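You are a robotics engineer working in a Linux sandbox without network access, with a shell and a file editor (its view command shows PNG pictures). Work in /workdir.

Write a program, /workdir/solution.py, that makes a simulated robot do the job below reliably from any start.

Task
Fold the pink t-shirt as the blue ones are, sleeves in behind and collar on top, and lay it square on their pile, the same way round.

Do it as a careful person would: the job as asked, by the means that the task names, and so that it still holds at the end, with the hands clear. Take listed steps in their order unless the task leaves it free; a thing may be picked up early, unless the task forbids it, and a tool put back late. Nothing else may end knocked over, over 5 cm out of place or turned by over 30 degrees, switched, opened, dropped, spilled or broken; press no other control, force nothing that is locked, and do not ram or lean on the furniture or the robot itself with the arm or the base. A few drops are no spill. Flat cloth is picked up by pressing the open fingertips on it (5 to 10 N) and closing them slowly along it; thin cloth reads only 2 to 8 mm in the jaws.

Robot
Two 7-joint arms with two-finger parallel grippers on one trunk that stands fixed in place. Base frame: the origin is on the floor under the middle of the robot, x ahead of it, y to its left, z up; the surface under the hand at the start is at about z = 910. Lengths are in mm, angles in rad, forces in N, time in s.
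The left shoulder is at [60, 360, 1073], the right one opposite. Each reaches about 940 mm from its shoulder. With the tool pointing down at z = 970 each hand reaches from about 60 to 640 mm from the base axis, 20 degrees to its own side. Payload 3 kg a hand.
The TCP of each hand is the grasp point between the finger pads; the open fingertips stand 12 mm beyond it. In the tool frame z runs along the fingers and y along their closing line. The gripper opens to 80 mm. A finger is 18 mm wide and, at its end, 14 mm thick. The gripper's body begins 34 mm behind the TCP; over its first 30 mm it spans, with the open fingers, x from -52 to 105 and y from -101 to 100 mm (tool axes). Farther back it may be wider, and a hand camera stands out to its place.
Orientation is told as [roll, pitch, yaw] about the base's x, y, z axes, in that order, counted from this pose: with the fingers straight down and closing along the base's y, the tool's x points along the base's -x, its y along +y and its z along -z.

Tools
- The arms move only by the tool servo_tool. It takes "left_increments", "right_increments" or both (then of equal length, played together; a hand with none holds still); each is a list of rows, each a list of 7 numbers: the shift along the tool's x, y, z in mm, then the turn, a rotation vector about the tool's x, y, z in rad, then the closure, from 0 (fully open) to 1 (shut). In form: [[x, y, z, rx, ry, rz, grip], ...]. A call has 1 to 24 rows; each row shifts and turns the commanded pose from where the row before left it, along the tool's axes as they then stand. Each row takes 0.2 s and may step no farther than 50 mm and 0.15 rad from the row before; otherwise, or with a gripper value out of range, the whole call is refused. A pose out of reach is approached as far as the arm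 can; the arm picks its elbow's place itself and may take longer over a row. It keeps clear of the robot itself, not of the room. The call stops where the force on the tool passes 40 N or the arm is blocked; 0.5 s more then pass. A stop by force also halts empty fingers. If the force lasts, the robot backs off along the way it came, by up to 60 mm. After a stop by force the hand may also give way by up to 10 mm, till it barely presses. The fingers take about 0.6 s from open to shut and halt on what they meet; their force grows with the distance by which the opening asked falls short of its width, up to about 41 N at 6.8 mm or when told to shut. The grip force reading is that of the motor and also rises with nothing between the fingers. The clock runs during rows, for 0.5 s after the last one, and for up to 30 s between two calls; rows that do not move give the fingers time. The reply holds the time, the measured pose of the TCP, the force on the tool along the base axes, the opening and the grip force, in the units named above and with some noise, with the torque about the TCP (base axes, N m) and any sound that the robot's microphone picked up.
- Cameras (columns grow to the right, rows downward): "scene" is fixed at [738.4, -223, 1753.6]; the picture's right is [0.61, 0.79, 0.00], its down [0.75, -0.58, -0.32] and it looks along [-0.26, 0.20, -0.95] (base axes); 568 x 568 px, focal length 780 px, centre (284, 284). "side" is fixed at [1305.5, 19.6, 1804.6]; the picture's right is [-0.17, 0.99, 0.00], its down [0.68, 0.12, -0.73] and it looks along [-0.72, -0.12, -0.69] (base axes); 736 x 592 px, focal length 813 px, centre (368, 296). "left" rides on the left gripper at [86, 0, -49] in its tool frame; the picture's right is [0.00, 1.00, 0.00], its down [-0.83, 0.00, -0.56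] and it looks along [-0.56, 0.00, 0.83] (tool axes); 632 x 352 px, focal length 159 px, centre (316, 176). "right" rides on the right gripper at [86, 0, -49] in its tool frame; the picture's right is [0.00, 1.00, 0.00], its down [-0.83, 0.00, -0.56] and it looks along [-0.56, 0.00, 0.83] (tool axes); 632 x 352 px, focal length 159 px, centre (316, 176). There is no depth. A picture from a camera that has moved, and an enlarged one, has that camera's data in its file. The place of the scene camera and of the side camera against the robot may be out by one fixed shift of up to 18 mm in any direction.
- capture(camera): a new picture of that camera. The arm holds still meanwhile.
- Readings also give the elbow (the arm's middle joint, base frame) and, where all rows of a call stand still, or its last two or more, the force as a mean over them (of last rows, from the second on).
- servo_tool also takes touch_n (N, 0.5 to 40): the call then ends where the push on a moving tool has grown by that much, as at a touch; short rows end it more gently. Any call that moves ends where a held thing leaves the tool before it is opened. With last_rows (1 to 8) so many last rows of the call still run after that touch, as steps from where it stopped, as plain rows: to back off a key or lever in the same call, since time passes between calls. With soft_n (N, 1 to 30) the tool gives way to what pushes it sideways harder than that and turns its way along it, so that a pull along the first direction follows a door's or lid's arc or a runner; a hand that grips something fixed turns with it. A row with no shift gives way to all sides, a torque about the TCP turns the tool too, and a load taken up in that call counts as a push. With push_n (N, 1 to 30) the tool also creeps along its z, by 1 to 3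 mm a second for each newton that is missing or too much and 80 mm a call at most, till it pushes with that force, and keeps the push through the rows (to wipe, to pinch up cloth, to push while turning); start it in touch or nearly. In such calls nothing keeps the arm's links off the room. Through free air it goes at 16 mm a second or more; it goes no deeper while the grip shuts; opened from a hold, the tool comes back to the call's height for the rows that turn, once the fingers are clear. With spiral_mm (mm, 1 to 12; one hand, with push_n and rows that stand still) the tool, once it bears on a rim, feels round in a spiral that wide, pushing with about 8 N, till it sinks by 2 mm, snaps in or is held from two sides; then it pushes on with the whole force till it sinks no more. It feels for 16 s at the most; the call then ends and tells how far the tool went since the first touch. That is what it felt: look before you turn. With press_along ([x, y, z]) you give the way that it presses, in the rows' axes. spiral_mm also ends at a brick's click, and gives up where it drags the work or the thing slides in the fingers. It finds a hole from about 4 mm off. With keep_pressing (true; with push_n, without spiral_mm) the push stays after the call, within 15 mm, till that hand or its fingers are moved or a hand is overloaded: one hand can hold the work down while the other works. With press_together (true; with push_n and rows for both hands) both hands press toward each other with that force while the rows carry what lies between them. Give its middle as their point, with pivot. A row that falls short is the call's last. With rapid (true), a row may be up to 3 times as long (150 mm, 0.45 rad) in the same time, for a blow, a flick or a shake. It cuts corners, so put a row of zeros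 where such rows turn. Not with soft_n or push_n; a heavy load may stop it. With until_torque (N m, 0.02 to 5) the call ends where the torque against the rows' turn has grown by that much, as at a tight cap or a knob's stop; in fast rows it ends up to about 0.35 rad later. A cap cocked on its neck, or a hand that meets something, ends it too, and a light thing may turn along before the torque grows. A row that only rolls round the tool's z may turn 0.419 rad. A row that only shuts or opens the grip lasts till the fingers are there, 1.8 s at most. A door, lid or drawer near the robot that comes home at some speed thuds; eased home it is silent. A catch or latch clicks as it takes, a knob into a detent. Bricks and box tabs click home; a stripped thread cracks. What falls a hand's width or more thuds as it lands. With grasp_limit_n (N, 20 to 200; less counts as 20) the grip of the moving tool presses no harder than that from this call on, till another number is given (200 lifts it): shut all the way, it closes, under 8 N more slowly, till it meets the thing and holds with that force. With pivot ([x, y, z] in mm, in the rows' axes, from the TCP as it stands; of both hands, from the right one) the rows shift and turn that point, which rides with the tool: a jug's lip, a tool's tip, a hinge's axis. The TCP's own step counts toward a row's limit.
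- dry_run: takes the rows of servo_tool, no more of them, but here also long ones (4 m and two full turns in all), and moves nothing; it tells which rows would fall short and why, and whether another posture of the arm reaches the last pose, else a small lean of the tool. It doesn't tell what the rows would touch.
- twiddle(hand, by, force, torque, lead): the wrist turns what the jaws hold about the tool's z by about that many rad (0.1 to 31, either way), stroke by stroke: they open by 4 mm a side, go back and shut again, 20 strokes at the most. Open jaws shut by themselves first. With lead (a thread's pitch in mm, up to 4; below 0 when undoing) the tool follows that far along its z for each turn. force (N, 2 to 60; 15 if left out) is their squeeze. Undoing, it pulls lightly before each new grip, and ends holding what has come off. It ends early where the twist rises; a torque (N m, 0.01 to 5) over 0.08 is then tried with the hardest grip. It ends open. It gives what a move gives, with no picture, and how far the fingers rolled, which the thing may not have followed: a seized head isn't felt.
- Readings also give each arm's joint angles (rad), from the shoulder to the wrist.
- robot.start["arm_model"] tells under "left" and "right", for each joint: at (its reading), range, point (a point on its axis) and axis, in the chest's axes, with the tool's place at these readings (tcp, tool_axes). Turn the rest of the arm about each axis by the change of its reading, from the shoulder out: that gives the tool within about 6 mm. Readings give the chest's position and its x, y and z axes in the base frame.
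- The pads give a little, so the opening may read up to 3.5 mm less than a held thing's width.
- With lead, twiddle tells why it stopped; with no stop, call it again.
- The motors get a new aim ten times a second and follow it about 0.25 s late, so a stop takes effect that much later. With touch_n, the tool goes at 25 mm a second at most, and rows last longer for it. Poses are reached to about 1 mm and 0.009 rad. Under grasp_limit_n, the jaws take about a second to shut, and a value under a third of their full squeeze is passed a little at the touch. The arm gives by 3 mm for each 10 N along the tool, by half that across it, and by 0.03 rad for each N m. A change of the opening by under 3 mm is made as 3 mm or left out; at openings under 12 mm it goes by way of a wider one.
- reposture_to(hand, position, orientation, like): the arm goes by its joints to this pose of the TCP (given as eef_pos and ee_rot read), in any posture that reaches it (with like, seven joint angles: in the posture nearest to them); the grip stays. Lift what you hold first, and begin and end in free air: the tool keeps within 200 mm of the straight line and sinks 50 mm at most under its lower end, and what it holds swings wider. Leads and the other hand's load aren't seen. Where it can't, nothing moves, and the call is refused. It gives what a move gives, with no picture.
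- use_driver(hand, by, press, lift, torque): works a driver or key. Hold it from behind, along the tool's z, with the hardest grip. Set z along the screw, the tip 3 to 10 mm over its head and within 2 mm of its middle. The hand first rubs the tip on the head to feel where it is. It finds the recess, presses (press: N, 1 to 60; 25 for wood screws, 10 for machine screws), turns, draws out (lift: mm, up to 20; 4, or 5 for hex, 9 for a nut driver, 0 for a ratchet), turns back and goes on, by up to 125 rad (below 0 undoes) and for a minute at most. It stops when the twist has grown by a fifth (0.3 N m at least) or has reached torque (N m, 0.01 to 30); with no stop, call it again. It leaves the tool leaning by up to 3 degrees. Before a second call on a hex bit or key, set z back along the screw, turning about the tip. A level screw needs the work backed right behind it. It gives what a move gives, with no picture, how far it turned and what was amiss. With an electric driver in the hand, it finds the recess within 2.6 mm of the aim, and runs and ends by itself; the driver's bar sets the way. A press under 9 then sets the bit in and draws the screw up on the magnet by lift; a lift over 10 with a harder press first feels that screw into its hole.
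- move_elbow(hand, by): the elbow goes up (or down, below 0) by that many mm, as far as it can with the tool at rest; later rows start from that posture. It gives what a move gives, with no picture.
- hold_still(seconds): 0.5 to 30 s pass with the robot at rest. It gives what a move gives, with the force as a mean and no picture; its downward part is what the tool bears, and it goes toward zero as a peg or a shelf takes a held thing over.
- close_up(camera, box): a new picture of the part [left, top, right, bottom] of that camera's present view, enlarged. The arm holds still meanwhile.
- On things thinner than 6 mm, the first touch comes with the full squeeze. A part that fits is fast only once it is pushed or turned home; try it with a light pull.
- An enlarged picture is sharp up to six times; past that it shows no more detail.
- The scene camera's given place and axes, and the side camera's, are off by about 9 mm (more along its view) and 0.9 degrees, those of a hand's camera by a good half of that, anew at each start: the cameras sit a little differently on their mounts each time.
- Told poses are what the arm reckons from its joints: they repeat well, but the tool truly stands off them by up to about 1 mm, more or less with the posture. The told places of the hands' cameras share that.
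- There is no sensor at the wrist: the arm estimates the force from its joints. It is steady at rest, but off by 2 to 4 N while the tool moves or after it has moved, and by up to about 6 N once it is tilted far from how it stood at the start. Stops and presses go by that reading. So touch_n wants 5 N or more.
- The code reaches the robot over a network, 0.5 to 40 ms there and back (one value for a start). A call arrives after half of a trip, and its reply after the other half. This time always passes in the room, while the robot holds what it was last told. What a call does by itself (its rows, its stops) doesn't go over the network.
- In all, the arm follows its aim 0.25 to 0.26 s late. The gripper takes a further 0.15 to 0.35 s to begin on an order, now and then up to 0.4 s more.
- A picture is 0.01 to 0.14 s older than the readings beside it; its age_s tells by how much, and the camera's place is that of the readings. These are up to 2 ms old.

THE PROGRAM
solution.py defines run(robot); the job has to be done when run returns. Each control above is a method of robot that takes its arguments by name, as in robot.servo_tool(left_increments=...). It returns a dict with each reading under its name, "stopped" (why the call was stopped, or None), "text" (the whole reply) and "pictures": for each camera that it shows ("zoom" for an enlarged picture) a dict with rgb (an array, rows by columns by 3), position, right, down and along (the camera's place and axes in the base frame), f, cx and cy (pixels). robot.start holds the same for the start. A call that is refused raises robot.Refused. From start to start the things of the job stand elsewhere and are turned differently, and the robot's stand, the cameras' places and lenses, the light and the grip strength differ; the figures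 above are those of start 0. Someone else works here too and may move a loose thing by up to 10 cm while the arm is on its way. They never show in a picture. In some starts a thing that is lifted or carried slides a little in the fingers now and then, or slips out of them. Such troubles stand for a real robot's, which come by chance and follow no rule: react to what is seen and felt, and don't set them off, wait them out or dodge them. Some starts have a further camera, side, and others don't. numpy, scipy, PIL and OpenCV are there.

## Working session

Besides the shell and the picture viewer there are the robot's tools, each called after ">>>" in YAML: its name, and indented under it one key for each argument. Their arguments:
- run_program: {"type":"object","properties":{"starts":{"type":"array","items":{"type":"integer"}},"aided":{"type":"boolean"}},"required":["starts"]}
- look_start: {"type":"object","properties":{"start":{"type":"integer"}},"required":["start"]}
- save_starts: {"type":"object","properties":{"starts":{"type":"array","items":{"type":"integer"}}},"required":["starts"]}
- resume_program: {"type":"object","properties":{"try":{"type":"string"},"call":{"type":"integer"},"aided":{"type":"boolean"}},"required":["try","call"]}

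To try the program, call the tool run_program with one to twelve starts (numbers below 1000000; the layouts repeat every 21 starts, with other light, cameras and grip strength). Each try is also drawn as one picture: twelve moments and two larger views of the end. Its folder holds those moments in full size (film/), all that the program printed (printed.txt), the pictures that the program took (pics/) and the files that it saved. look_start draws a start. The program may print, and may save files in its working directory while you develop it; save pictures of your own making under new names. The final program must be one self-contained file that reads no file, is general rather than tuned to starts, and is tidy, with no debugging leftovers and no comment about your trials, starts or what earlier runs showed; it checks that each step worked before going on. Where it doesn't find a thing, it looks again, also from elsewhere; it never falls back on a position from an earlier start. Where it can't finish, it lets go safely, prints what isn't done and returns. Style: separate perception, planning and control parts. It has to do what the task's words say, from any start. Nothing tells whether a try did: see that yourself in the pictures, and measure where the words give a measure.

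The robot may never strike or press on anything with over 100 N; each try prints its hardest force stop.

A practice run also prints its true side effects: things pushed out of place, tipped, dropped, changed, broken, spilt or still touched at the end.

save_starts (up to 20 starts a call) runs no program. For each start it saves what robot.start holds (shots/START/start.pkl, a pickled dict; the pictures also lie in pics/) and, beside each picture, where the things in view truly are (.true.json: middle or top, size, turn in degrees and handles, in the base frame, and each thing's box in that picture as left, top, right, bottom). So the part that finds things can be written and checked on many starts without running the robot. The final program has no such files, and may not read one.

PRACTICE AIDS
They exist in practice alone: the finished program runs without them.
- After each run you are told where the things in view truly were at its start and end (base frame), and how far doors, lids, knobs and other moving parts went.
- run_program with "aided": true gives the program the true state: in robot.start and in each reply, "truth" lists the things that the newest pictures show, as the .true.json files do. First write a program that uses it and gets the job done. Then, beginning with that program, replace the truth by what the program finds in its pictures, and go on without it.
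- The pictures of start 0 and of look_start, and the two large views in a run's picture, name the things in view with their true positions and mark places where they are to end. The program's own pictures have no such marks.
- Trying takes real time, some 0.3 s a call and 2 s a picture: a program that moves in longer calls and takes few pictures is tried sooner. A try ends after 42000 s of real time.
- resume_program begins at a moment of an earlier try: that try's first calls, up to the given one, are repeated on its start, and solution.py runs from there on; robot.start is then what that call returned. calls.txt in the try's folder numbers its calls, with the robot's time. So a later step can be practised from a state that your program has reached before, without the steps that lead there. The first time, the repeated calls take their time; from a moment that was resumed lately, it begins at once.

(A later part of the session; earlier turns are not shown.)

```bash
cd /workdir && ls && wc -l src/* && cat dev/var.py && cat dev/res.py && cat build.sh
```

```text
__pycache__
build.sh
dev
pics
runs
shots
solution.py
src
src_017
src_018
src_019
src_020
src_021
start0
tmp
  136 src/0_head.py
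  532 src/1_perception.py
  341 src/2_planning.py
  124 src/3_control.py
  412 src/4_job.py
 1545 total
def variant(robot):
    t = robot.start['truth']
    key = [int([x for x in t if n in x['name']][0]['centre'][0]) for n in ('pink', 'blue')]
    L = [[701, 497], [603, 429], [658, 424], [691, 461], [570, 501], [677, 435], [613, 480], [701, 471], [681, 542], [566, 426], [571, 457], [667, 407], [700, 468], [621, 516], [678, 418], [668, 454], [662, 464], [610, 458], [717, 536], [626, 458]]
    k = min(range(20), key=lambda i: abs(L[i][0] - key[0]) + abs(L[i][1] - key[1]))
    V = {k: dict(redo=True) for k in range(20)}
    _S.update(V.get(k, {}), cap=9800)
    log('VARIANT', k, V.get(k))
def _resumed(self):
    s = _STATES[min(_STATES, key=lambda t: abs(t - self.arms.state['t']))]
    over = dict(_OVER.get('all', {}), **_OVER.get(s['name'][9:], {})); globals().update(over); log('RESUME', s['name'], over)
    self.table, self.pile_top = s['table'], s['top']; self.arms.mounts = {h: np.array(v) for h, v in s['mounts'].items()}
    self.arms.grip = {h: 0.6 for h in HANDS}
    p = s['pile']; self.pile = Packet(Frame(np.array(p[0]), p[1]), p[2], p[3], np.array(p[4]))
    self.room = Room(Frame(np.array(s['edge'][0]), s['edge'][1]), self.pile, np.zeros(MAP_SHAPE, bool)); self.place = self.room.work_place()
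    self.table_colours = {h: table_colour(self.arms.picture(h)) for h in HANDS}
    frame = Frame(np.array(s['frame'][0]), s['frame'][1]); self.shirt_at = frame.at(110)
    self.put_on_pile(frame)
    try: self.check_result()
    except Setback: pass
    if over.get('OFF'):
        globals()['SPREADING_STEPS'] = over['OFF']
        try: self.spread()
        except GiveUp: self.look_at_shirt()
Job.run = _resumed
def _look_around(job, tag):
    r = job.arms.robot
    for h in HANDS: cv2.imwrite(f'd_{tag}_{h[0]}.png', r.capture(camera=h)['pictures'][h]['rgb'][..., ::-1])
    for cam in ('scene', 'side'):
        try: p = r.capture(camera=cam)['pictures'][cam]
        except Exception: continue
        q = at_height(job.pile.frame.at(-30), 1000 if tag != 'hang' else 1080) - np.array(p['position'])
        u = np.array([q @ p['right'], q @ p['down']]) / (q @ p['along']) * p['f'] + [p['cx'], p['cy']]
        size = np.array(p['rgb'].shape[1::-1]); a = np.clip(u - 120, 0, size - 240).astype(int)
        cv2.imwrite(f'd_{tag}_{cam}.png', r.close_up(camera=cam, box=[int(v) for v in (*a, *(a + 240))])['pictures']['zoom']['rgb'][..., ::-1])
_release = Arms.release
def _rel(self, hands, *a):
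    if globals().get('DIAG') and len(hands) == 2: _look_around(_S['job'], 'down')
    _release(self, hands, *a)
    if globals().get('DIAG') and len(hands) == 2: _look_around(_S['job'], 'free')
Arms.release = _rel
_wrap(Job, 'take_packet', lambda j, r, a: _S.update(job=j))
#!/bin/sh
# build.sh final | dev | var
cd /workdir; cat src/[0-9]_*.py > solution.py
[ "$1" != final ] && cat dev/hook.py >> solution.py
[ "$1" = var ] && cat dev/var.py >> solution.py
python3 -m py_compile solution.py
```

```bash
cd /workdir && cat src/0_head.py src/2_planning.py
```

```text
"""Fold the pink t-shirt as the blue ones are and lay it on their pile.

The heap is opened by a sleeve, laid out from its shoulders and then from its
hem, so that it lies flat on its face. Both sides are folded in, the hem is
folded up to the shoulders, and the packet is turned over onto the pile.
Every step is checked in a top view from a hand camera.

Lengths are in mm and angles in rad, in the base frame. Places on the shirt
are (along, across): from the back of the neck toward the hem, and to the left.
"""
import itertools
from dataclasses import dataclass

import cv2
import numpy as np
from scipy import ndimage
from scipy.optimize import least_squares
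from scipy.spatial.transform import Rotation

HANDS = ("left", "right")
SIDE = {"left": 1, "right": -1}
OTHER = {"left": "right", "right": "left"}
UP = np.array([0.0, 0.0, 1.0])
NOMINAL_TABLE = 910.0

SHIRT_LENGTH = 417.0
NECK_TIP = 16.0
SLEEVE_OUT = 178.0
HALF_SHIRT = np.array([(0, 0), (-4, 25), (-NECK_TIP, 50), (-1, 75), (20, 130), (43, 180), (82, 243), (168, 203),
                       (162, 160), (SHIRT_LENGTH, 158)], float)
SHIRT = np.vstack([HALF_SHIRT, HALF_SHIRT[:0:-1] * [1, -1]])


class Setback(Exception):
    """A step did not work; the shirt has to be looked at afresh."""


class FellShort(Setback):
    """An arm did not get to its goal, though nothing touched it."""


class GiveUp(Exception):
    """The job cannot be finished."""


# ---------------------------------------------------------------- geometry

def unit(vector):
    return np.asarray(vector, float) / np.linalg.norm(vector)


def direction(angle):
    return np.array([np.cos(angle), np.sin(angle)])


def angle_of(vector):
    return np.arctan2(vector[1], vector[0])


def wrap(angle):
    return (angle + np.pi) % (2 * np.pi) - np.pi


def left_of(vector):
    return np.stack([-vector[..., 1], vector[..., 0]], -1)


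def distance(a, b):
    return np.linalg.norm(np.asarray(a) - b, axis=-1)


def at_height(point, z):
    return np.array([point[0], point[1], z], float)


def rotation(vector):
    return cv2.Rodrigues(np.array(vector, float))[0]


def resample(polygon, step):
    """Evenly spaced points round a closed polygon."""
    closed = np.vstack([polygon, polygon[:1]])
    run = np.r_[0, np.cumsum(distance(closed[1:], closed[:-1]))]
    marks = np.arange(0, run[-1], step)
    return np.column_stack([np.interp(marks, run, closed[:, k]) for k in (0, 1)])


@dataclass
class Frame:
    """A place and a heading on the table."""
    origin: np.ndarray
    heading: float

    @property
    def axes(self):
        ahead = direction(self.heading)
        return np.array([ahead, left_of(ahead)])

    def at(self, along, across=0.0):
        return self.world([along, across])

    def world(self, points):
        return self.origin + np.asarray(points, float) @ self.axes

    def local(self, points):
        return (np.asarray(points, float) - self.origin) @ self.axes.T


def orientation(roll, pitch, yaw):
    return Rotation.from_euler("xyz", [roll, pitch, yaw]).as_matrix() @ np.diag([-1.0, 1.0, -1.0])


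def tool(camera_side, tilt=0.0):
    """Fingers down, camera toward the given heading; a tilt swings the tips that way."""
    return orientation(0, tilt, camera_side - np.pi)


def camera_side(axes):
    """Heading of the camera side of a tool that points roughly down."""
    hinge = np.cross(axes[:, 2], -UP)
    size = np.linalg.norm(hinge)
    if size > 1e-9:
        axes = rotation(hinge / size * np.arctan2(size, -axes[2, 2])) @ axes
    return angle_of(axes[:, 0])


def blend(hand, first, last, share):
    """An orientation between two others, turning the way that the wrist allows."""
    middle = -0.9 * SIDE[hand]
    yaws = [middle + wrap(camera_side(axes) - np.pi - middle) for axes in (first, last)]
    leans = [Rotation.from_matrix(axes @ orientation(0, 0, yaw).T).as_rotvec()
             for axes, yaw in zip((first, last), yaws)]
    lean = leans[0] + (leans[1] - leans[0]) * share
    return rotation(lean) @ orientation(0, 0, yaws[0] + (yaws[1] - yaws[0]) * share)


# ---------------------------------------------------------------- planning

SHOULDERS = {hand: np.array([60.0, 360.0 * side, 1073.0]) for hand, side in SIDE.items()}
UPPER_ARM, FOREARM, WRIST_OFFSET, WRIST_TO_TCP = 326.6, 392.8, 88.0, 207.0
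CAMERA_ON_TOOL = np.array([86.0, 0.0, -49.0])
FINGERTIP = 12.0
HOVER = 80.0
TILTS = sorted(np.arange(-0.36, 0.61, 0.03), key=abs)
CLOSE_TILTS = {"left": -0.25, "right": -0.16}  # keep the wrists apart when the hands work side by side
PILE_TILTS = {"left": -0.14, "right": -0.2}

HEAP_AREA, OPEN_AREA = 36000.0, 95000.0
HEM_HOLD = 370.0  # where along the shirt a side is taken near the hem
HEM_FOLD, SLEEVE_FOLD = 86.0, 84.0  # the side folds' distance from the middle
SLEEVE_PULL = 20.0  # a sleeve is drawn this far toward the collar, which straightens the side
WIDEST = 98.0  # what lies farther from the middle is a bulge
BRUSH_HEIGHT = 13.0
HEM_LANDING = 52.0  # the fingers bring the hem this near to the collar's tips
FOLD_CREEP = 17.0  # pinching the fold makes the collar's half longer by this
FOLD_FLOP = 44.0  # the pinched fold falls this far from the fingers
LAY_END, LAY_SWEEP, LAY_DRIFT = 35.0, 30.0, 13.0
LANDING_TURN, LANDING_GAIN = -0.03, 0.8  # the packet is aimed against its usual skew and against the one seen


@dataclass
class Pose:
    """A goal for a hand; what is left out stays as it is."""
    position: np.ndarray = None
    axes: np.ndarray = None
    grip: float = None


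def posture(hand, position, axes):
    """How far the wrist is from the shoulder at this pose, and how far the last joint is turned."""
    fingers = axes[:, 2]
    flange = position - WRIST_TO_TCP * fingers - SHOULDERS[hand]
    forearm = flange
    for _ in range(4):
        offset = unit(forearm - (forearm @ fingers) * fingers)
        wrist = flange - WRIST_OFFSET * offset
        span = np.linalg.norm(wrist)
        bend = np.arccos(np.clip((FOREARM ** 2 + span ** 2 - UPPER_ARM ** 2) / (2 * FOREARM * span), -1, 1))
        slope = np.arcsin(wrist[2] / span) - bend + 0.212
        forearm = at_height(unit(wrist[:2]) * np.cos(slope), np.sin(slope))
    return span, SIDE[hand] * np.arctan2(np.cross(offset, axes[:, 0]) @ fingers, -offset @ axes[:, 0])


def in_reach(hand, position, axes):
    span, roll = posture(hand, position, axes)
    return 215 < span < 705 and abs(wrap(roll + 0.8)) < 2.45


def can_pinch(hand, point, axes, surface):
    position = at_height(point, surface + FINGERTIP)
    return in_reach(hand, position, axes) and in_reach(hand, position - HOVER * axes[:, 2], axes)


def reaching_out(hand, position, axes, span=685):
    """The pose with the fingers swung away from the shoulder, or toward it, as far as the reach demands."""
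    hinge = np.cross(unit(at_height(position - SHOULDERS[hand], 0)), UP) * np.sign(posture(hand, position, axes)[0] - 400)
    for swing in np.arange(0, 1.2, 0.03):
        swung = rotation(hinge * swing) @ axes
        if 218 < posture(hand, position, swung)[0] < span:
            break
    return Pose(position, swung)


def plan_pinch(hand, point, closing, surface, camera=None, lean=0.0, onward=()):
    """A pose to pinch at a point, closing about along a heading, or None if it or an onward point is out of reach."""
    options = []
    for turn, flip in itertools.product((0, 0.25, -0.25, 0.5, -0.5), (1, -1)):
        side = closing + turn + flip * np.pi / 2
        if camera is None or np.cos(side - camera) > -0.2:
            options += [(abs(tilt - lean) + 0.5 * abs(turn) - 0.1 * np.cos(side), side, tilt) for tilt in TILTS]
    for _, side, tilt in sorted(options):
        if all(can_pinch(hand, spot, tool(side, tilt), surface) for spot in (point, *onward)):
            return Pose(at_height(point, surface + FINGERTIP), tool(side, tilt))
    return None


def scooping(outward, roll):
    """The turn that lowers the outer finger at an edge of the cloth."""
    return rotation(at_height(left_of(outward), 0) * roll)


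def plan_close_pinches(points, closing, surface, roll=0.0):
    """Poses for two hands side by side, cameras outward and wrists leaning apart, or None."""
    line = points["left"] - points["right"]
    for rolled in (roll, roll / 2, 0.0):
        lean, options = scooping(direction(closing), rolled), []
        for turn in (0, 0.15, -0.15, 0.3, -0.3, 0.45, -0.45):
            sides = {hand: closing + turn + side * np.pi / 2 for hand, side in SIDE.items()}
            gap = line @ direction(sides["left"])
            choices = [[(tilt, axes) for tilt in TILTS for axes in [lean @ tool(sides[hand], tilt)]
                        if can_pinch(hand, points[hand], axes, surface)] for hand in HANDS]
            for (left, left_axes), (right, right_axes) in itertools.product(*choices):
                wrists = gap - 280 * (left + right)
                if gap > 112 and wrists > 232:
                    cost = left ** 2 + 1.5 * right ** 2 + turn ** 2 + max(0.0, 254 - wrists) / 150
                    options.append((cost, left_axes, right_axes))
        if options:
            best = min(options, key=lambda option: option[0])[1:]
            return {hand: Pose(at_height(points[hand], surface + FINGERTIP + 4), axes) for hand, axes in zip(HANDS, best)}
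    return None


def plan_lookout(hand, point, height):
    """A pose that puts the hand's camera as nearly above a point as the arm allows."""
    axes = tool(0, 0.55)
    camera = at_height(point, height)
    camera[0] = max(camera[0], 500)
    while posture(hand, camera - axes @ CAMERA_ON_TOOL, axes)[0] > 685:
        camera[:2] += 10 * unit(SHOULDERS[hand][:2] - camera[:2])
    return Pose(camera - axes @ CAMERA_ON_TOOL, axes, 0.0)


def parking(hand, busy_at=(0.0, 0.0)):
    """Where an idle hand waits, well to its own side of the place at which the other works."""
    aside = max(430 - 90 * SIDE[hand], 330 + busy_at[1] * SIDE[hand])
    return Pose(np.array([430.0, aside * SIDE[hand], 1250.0]), tool(SIDE[hand] * np.pi / 2), 0.6)


def plan_arc(start, end, rise):
    """Points of half an ellipse from one place over to another."""
    turns = np.linspace(0, np.pi, 11)[1:]
    return [start + (end - start) * (1 - np.cos(turn)) / 2 + UP * rise * np.sin(turn) for turn in turns]


def plan_swing(hand, start, goal, rise):
    """Poses along such an arc, turning evenly."""
    arc = plan_arc(start.position, goal.position, rise)
    return [reaching_out(hand, point, blend(hand, start.axes, goal.axes, k / len(arc))) for k, point in enumerate(arc, 1)]


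def is_near(pose, pinch):
    """Whether cloth taken at a pinch still lies on the table enough to be put back."""
    shift = pose.position - pinch.position
    return shift[2] < 200 and np.linalg.norm(shift[:2]) < 400


class Room:
    """The free part of the table."""

    def __init__(self, edge, pile, cardboard):
        self.edge, self.pile, self.cardboard = edge, pile, cardboard
        taken = cv2.fillConvexPoly(np.zeros(MAP_SHAPE, np.uint8), to_pixels(pile.corners()).astype(np.int32), 1)
        from_pile = cv2.distanceTransform(1 - taken, cv2.DIST_L2, 5)
        from_cardboard = cv2.distanceTransform((~cardboard).astype(np.uint8), cv2.DIST_L2, 5)
        self.space = np.minimum(from_pile - 35, from_cardboard)
        self.left_limit = pile.corners()[:, 1].max()

    def clearance(self, points, overhang=0.0):
        points = np.asarray(points, float).reshape(-1, 2)
        on_table = np.minimum(self.edge.local(points)[:, 0] + overhang, self.left_limit - points[:, 1])
        return np.minimum(on_table, sample(self.space, points))

    def is_free(self, spot):
        """Whether the fingers can press on the table at a spot."""
        return self.pile.beyond(spot) > 40 and self.edge.local(spot)[0] > 5 and spot[1] < self.left_limit

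    def suits(self, frame):
        """Whether a flat shirt can be folded where it lies."""
        hem = {hand: frame.at(SHIRT_LENGTH - 15, 69 * side) for hand, side in SIDE.items()}
        return (abs(wrap(frame.heading - 0.4)) < 0.4 and self.clearance(frame.world(SHIRT[[0, 9, 10]]), 25).min() > 0
                and plan_close_pinches(hem, frame.heading, NOMINAL_TABLE) is not None)

    def work_place(self):
        """Where the shirt is best laid out: clear of everything and within both hands' reach."""
        rim = resample(SHIRT, 25)
        needs = [("left", (410, 70), 775), ("right", (410, -70), 775), ("left", (20, 70), 770),
                 ("left", (400, 140), 830), ("right", (400, -140), 830)]
        places = []
        for heading, ahead, y in itertools.product(np.arange(0.2, 0.71, 0.05), range(24, 200, 6), range(-450, 60, 10)):
            frame = Frame(self.edge.at(ahead, y - self.edge.origin[1]), heading)
            cramped = sum(weight * max(0.0, 14 - self.clearance(frame.world(rim), overhang).min())
                          for weight, overhang in ((4, 14), (1.5, 0)))
            far = max(distance(frame.world(place), SHOULDERS[hand][:2]) - reach for hand, place, reach in needs)
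            places.append((cramped + max(2.5 * far, far, -30) + 200 * abs(heading - 0.42) + 0.05 * abs(y + 150), frame))
        return min(places, key=lambda place: place[0])[1]


def spreading_steps(cloth, done, room, place):
    """Steps toward a flat shirt after those done, the best first: their names, and where on the outline to take the cloth.

    Laying the shirt from one end smooths the other end; hanging it from a side opens the folds along that side.
    One that lies on its back is laid crosswise, so that laying it from its hem turns it over.
    """
    if room.pile.is_under(cloth):
        return
    hem, collar = find_hem(cloth), find_collar(cloth)
    last, is_open = done[-1] if done else None, cloth.area > OPEN_AREA
    was_laid = last in ("shoulders", "hem")
    if was_laid and is_open and cloth.flower() is not None:
        yield "crosswise", left_side(cloth, place)
    if not was_laid or cloth.area > 0.9 * OPEN_AREA:
        from_collar = collar and has_open_shoulders(cloth, collar)
        hem_turn = {"shoulders": 0.0, "crosswise": np.pi / 2}.get(last)
        if last == "hem" and not from_collar and done[-3:] != ["hem"] * 3:
            hem_turn = 0.0
        if is_open and hem_turn is not None:
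            yield "hem", hem or far_corners(cloth, Frame(place.origin, place.heading + hem_turn))
        if is_open and hem and done[-3:] != ["hem"] * 3:
            if not from_collar or (ShirtFit(cloth).body_is_flat and done[-2:] != ["hem"] * 2):
                yield "hem", hem
        if from_collar:
            yield "shoulders", (collar[1] - 135, collar[1] + 135)
        if hem and last != "hem":
            yield "hem", hem
    if cloth.area < HEAP_AREA and done[-2:] != ["pull"] * 2:
        yield "pull", rank_corners(cloth)
    ends = near_corners(cloth, place)
    if np.ptp(place.local(cloth.outline[list(ends)])[:, 1]) > 210 and done[-3:] != ["side"] * 3:
        yield "side", ends


def plan_spreading(cloth, done, tried, room, place):
    """The best step that has not been tried too often in vain. Hanging the shirt by a corner is always left."""
    for step, holds in spreading_steps(cloth, done, room, place):
        if tried.count(step) < 3:
            return step, holds
    return "hang", list(np.roll(rank_corners(cloth), -(tried.count("hang") // 2)))


def crowded_hand(spots):
    """The hand that would come too near the other's forearm at these spots, or None."""
    gaps = {hand: distance(np.linspace(SHOULDERS[OTHER[hand]][:2], spots[OTHER[hand]]), spots[hand]).min() for hand in HANDS}
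    return min(gaps, key=gaps.get) if min(gaps.values()) < 135 else None


def plan_landing(pile, turn):
    """The frame along which the packet is laid on the pile, turned about its fold."""
    fold = Frame(pile.frame.at(1 - pile.length / 2), pile.frame.heading + turn)
    return Frame(fold.at(pile.length / 2), fold.heading)


def plan_hanging_pinch(spot, outward, room, place, pile_top, table):
    """Hand, pinch and drift for taking the shirt at its edge, or None.

    On the table one finger scoops the edge up. On the pile, which that would drag along, both close along the edge.
    """
    on_pile = room.pile.beyond(spot) < -8
    hands = ("right", "left") if spot[1] < 270 else ("left",)
    for hand, camera in itertools.product(hands, (place.heading + np.pi, None)):
        if on_pile:
            pinch = plan_pinch(hand, spot, angle_of(left_of(outward)), pile_top, camera)
            if pinch:
                return hand, pinch, np.zeros(2)
        elif room.is_free(spot):
            pinch = plan_pinch(hand, spot, angle_of(outward), table, camera)
            if pinch:
                return hand, Pose(pinch.position, scooping(outward, 0.12) @ pinch.axes), -23 * outward
    return None


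def plan_draw(hand, place, surface):
    """Poses that lay a shirt, hanging from one hand, across the work place toward that hand's side."""
    first, last = {"left": (-110, 190), "right": (170, -260)}[hand]
    return [reaching_out(hand, at_height(place.at(170, across), surface + rise), tool(place.heading + np.pi))
            for across, rise in ((first, 500), (last, 25))]


def plan_pull(cloth, corner, room, surface):
    """Hand, pinch and goal for dragging a corner out of a heap onto free table, or None."""
    tip = cloth.point(corner)
    outward = cloth.outward(corner, 20)
    spot = tip - 22 * outward
    away = angle_of(tip - cloth.centre)
    goals = [(abs(room.edge.local(goal)[0] - 190) + 2 * (355 - length), goal)
             for length in (355, 300, 245) for turn in np.arange(-0.9, 0.91, 0.1)
             for goal in [cloth.centre + length * direction(away + turn)]
             if distance(goal, tip) > 90 and room.clearance(np.linspace(spot, goal, 12)[3:]).min() > 25]
    for hand in sorted(HANDS, key=lambda hand: distance(spot, SHOULDERS[hand][:2])):
        pinch = plan_pinch(hand, spot, angle_of(outward), surface)
        for _, goal in sorted(goals, key=lambda item: item[0]) if pinch else []:
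            turn = np.clip(wrap(angle_of(goal - spot) - angle_of(outward)), -0.9, 0.9)
            axes = tool(camera_side(pinch.axes) + turn)
            if can_pinch(hand, goal, axes, surface):
                return hand, pinch, Pose(at_height(goal, surface), axes)
    return None


def plan_side_fold(cloth, frame, side):
    """What one side of the face-down shirt needs next, as a name and the point on its outline, or None."""
    stations = np.arange(30.0, 401.0, 5)
    edges = edge_offsets(cloth, frame, stations)
    reach = edges[side]
    at_hem = stations == HEM_HOLD
    if reach[at_hem][0] > 122:
        return "hem", frame.at(HEM_HOLD, SIDE[side] * reach[at_hem][0])
    local = frame.local(cloth.outline) * [1, SIDE[side]]
    if reach[stations < 190].max() > 125:
        along, across = local[np.where(local[:, 0] < 190, local @ [-0.35, 1], -np.inf).argmax()]
        return "sleeve", frame.at(along + 8, SIDE[side] * across)
    excess = np.minimum(reach - WIDEST, reach + edges[OTHER[side]] - 2 * WIDEST + 2)
    if excess.max() > 0:
        bulge = np.clip(np.average(stations, weights=np.maximum(excess - excess.max() + 6, 0)), 60, 385)
        return "bulge", frame.at(bulge, SIDE[side] * reach[np.abs(stations - bulge) < 45].max())
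    return None


def plan_side_pinch(side, spot, closing, surface, goal):
    """The hand and pose that do best at a side of the shirt: upright, and closing along the given heading."""
    options = [(hand, plan_pinch(hand, spot, closing, surface, onward=[goal])) for hand in (side, OTHER[side])]
    return min((option for option in options if option[1]), default=None,
               key=lambda option: round(option[1].axes[2, 2] - 0.3 * abs(option[1].axes[:2, 1] @ direction(closing)), 2))


def plan_fetch(cloth, index, hand, least, room, surface):
    """Hand, pinch and goal for dragging a part of the outline, by some least way, to where the given hand gets at it."""
    wanted = cloth.point(index)
    toward = unit(np.array([380.0, 300.0 * SIDE[hand]]) - wanted)
    length = np.clip(1.15 * (distance(wanted, SHOULDERS[hand][:2]) - 750), least, 260)
    leading = max((1, -1), key=lambda way: cloth.point(index + 50 * way) @ toward)
    for offset, helper in itertools.product(range(50, 500, 30), (OTHER[hand], hand)):
        outward = cloth.outward(index + leading * offset)
        spot = cloth.point(index + leading * offset) - 12 * outward
        pinch = plan_pinch(helper, spot, angle_of(outward), surface)
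        if pinch and room.is_free(spot) and room.is_free(spot + length * toward):
            return helper, pinch, reaching_out(helper, at_height(spot + length * toward, surface), pinch.axes)
    return None


class Carry:
    """Poses for two hands that hold an edge of the cloth stretched across a frame."""

    def __init__(self, pinches, frame, width=None, tilts=CLOSE_TILTS):
        line = (pinches["left"].position - pinches["right"].position)[:2]
        self.frame, self.width = frame, width or np.linalg.norm(line)
        turn = frame.heading - (angle_of(line) - np.pi / 2)
        if self.width < 200:
            self.axes = {hand: tool(frame.heading + side * np.pi / 2, tilts[hand]) for hand, side in SIDE.items()}
        else:
            lean = at_height(frame.axes[0], 0) * max(0.0, 270 - self.width) / 560
            self.axes = {hand: rotation(-SIDE[hand] * lean) @ tool(camera_side(pose.axes) + turn) for hand, pose in pinches.items()}

    def through(self, *stations):
        """Goals for both hands, from pairs of the distance along the frame and the height."""
        return {hand: [reaching_out(hand, at_height(self.frame.at(along, side * self.width / 2), z), self.axes[hand])
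                       for along, z in stations] for hand, side in SIDE.items()}
```

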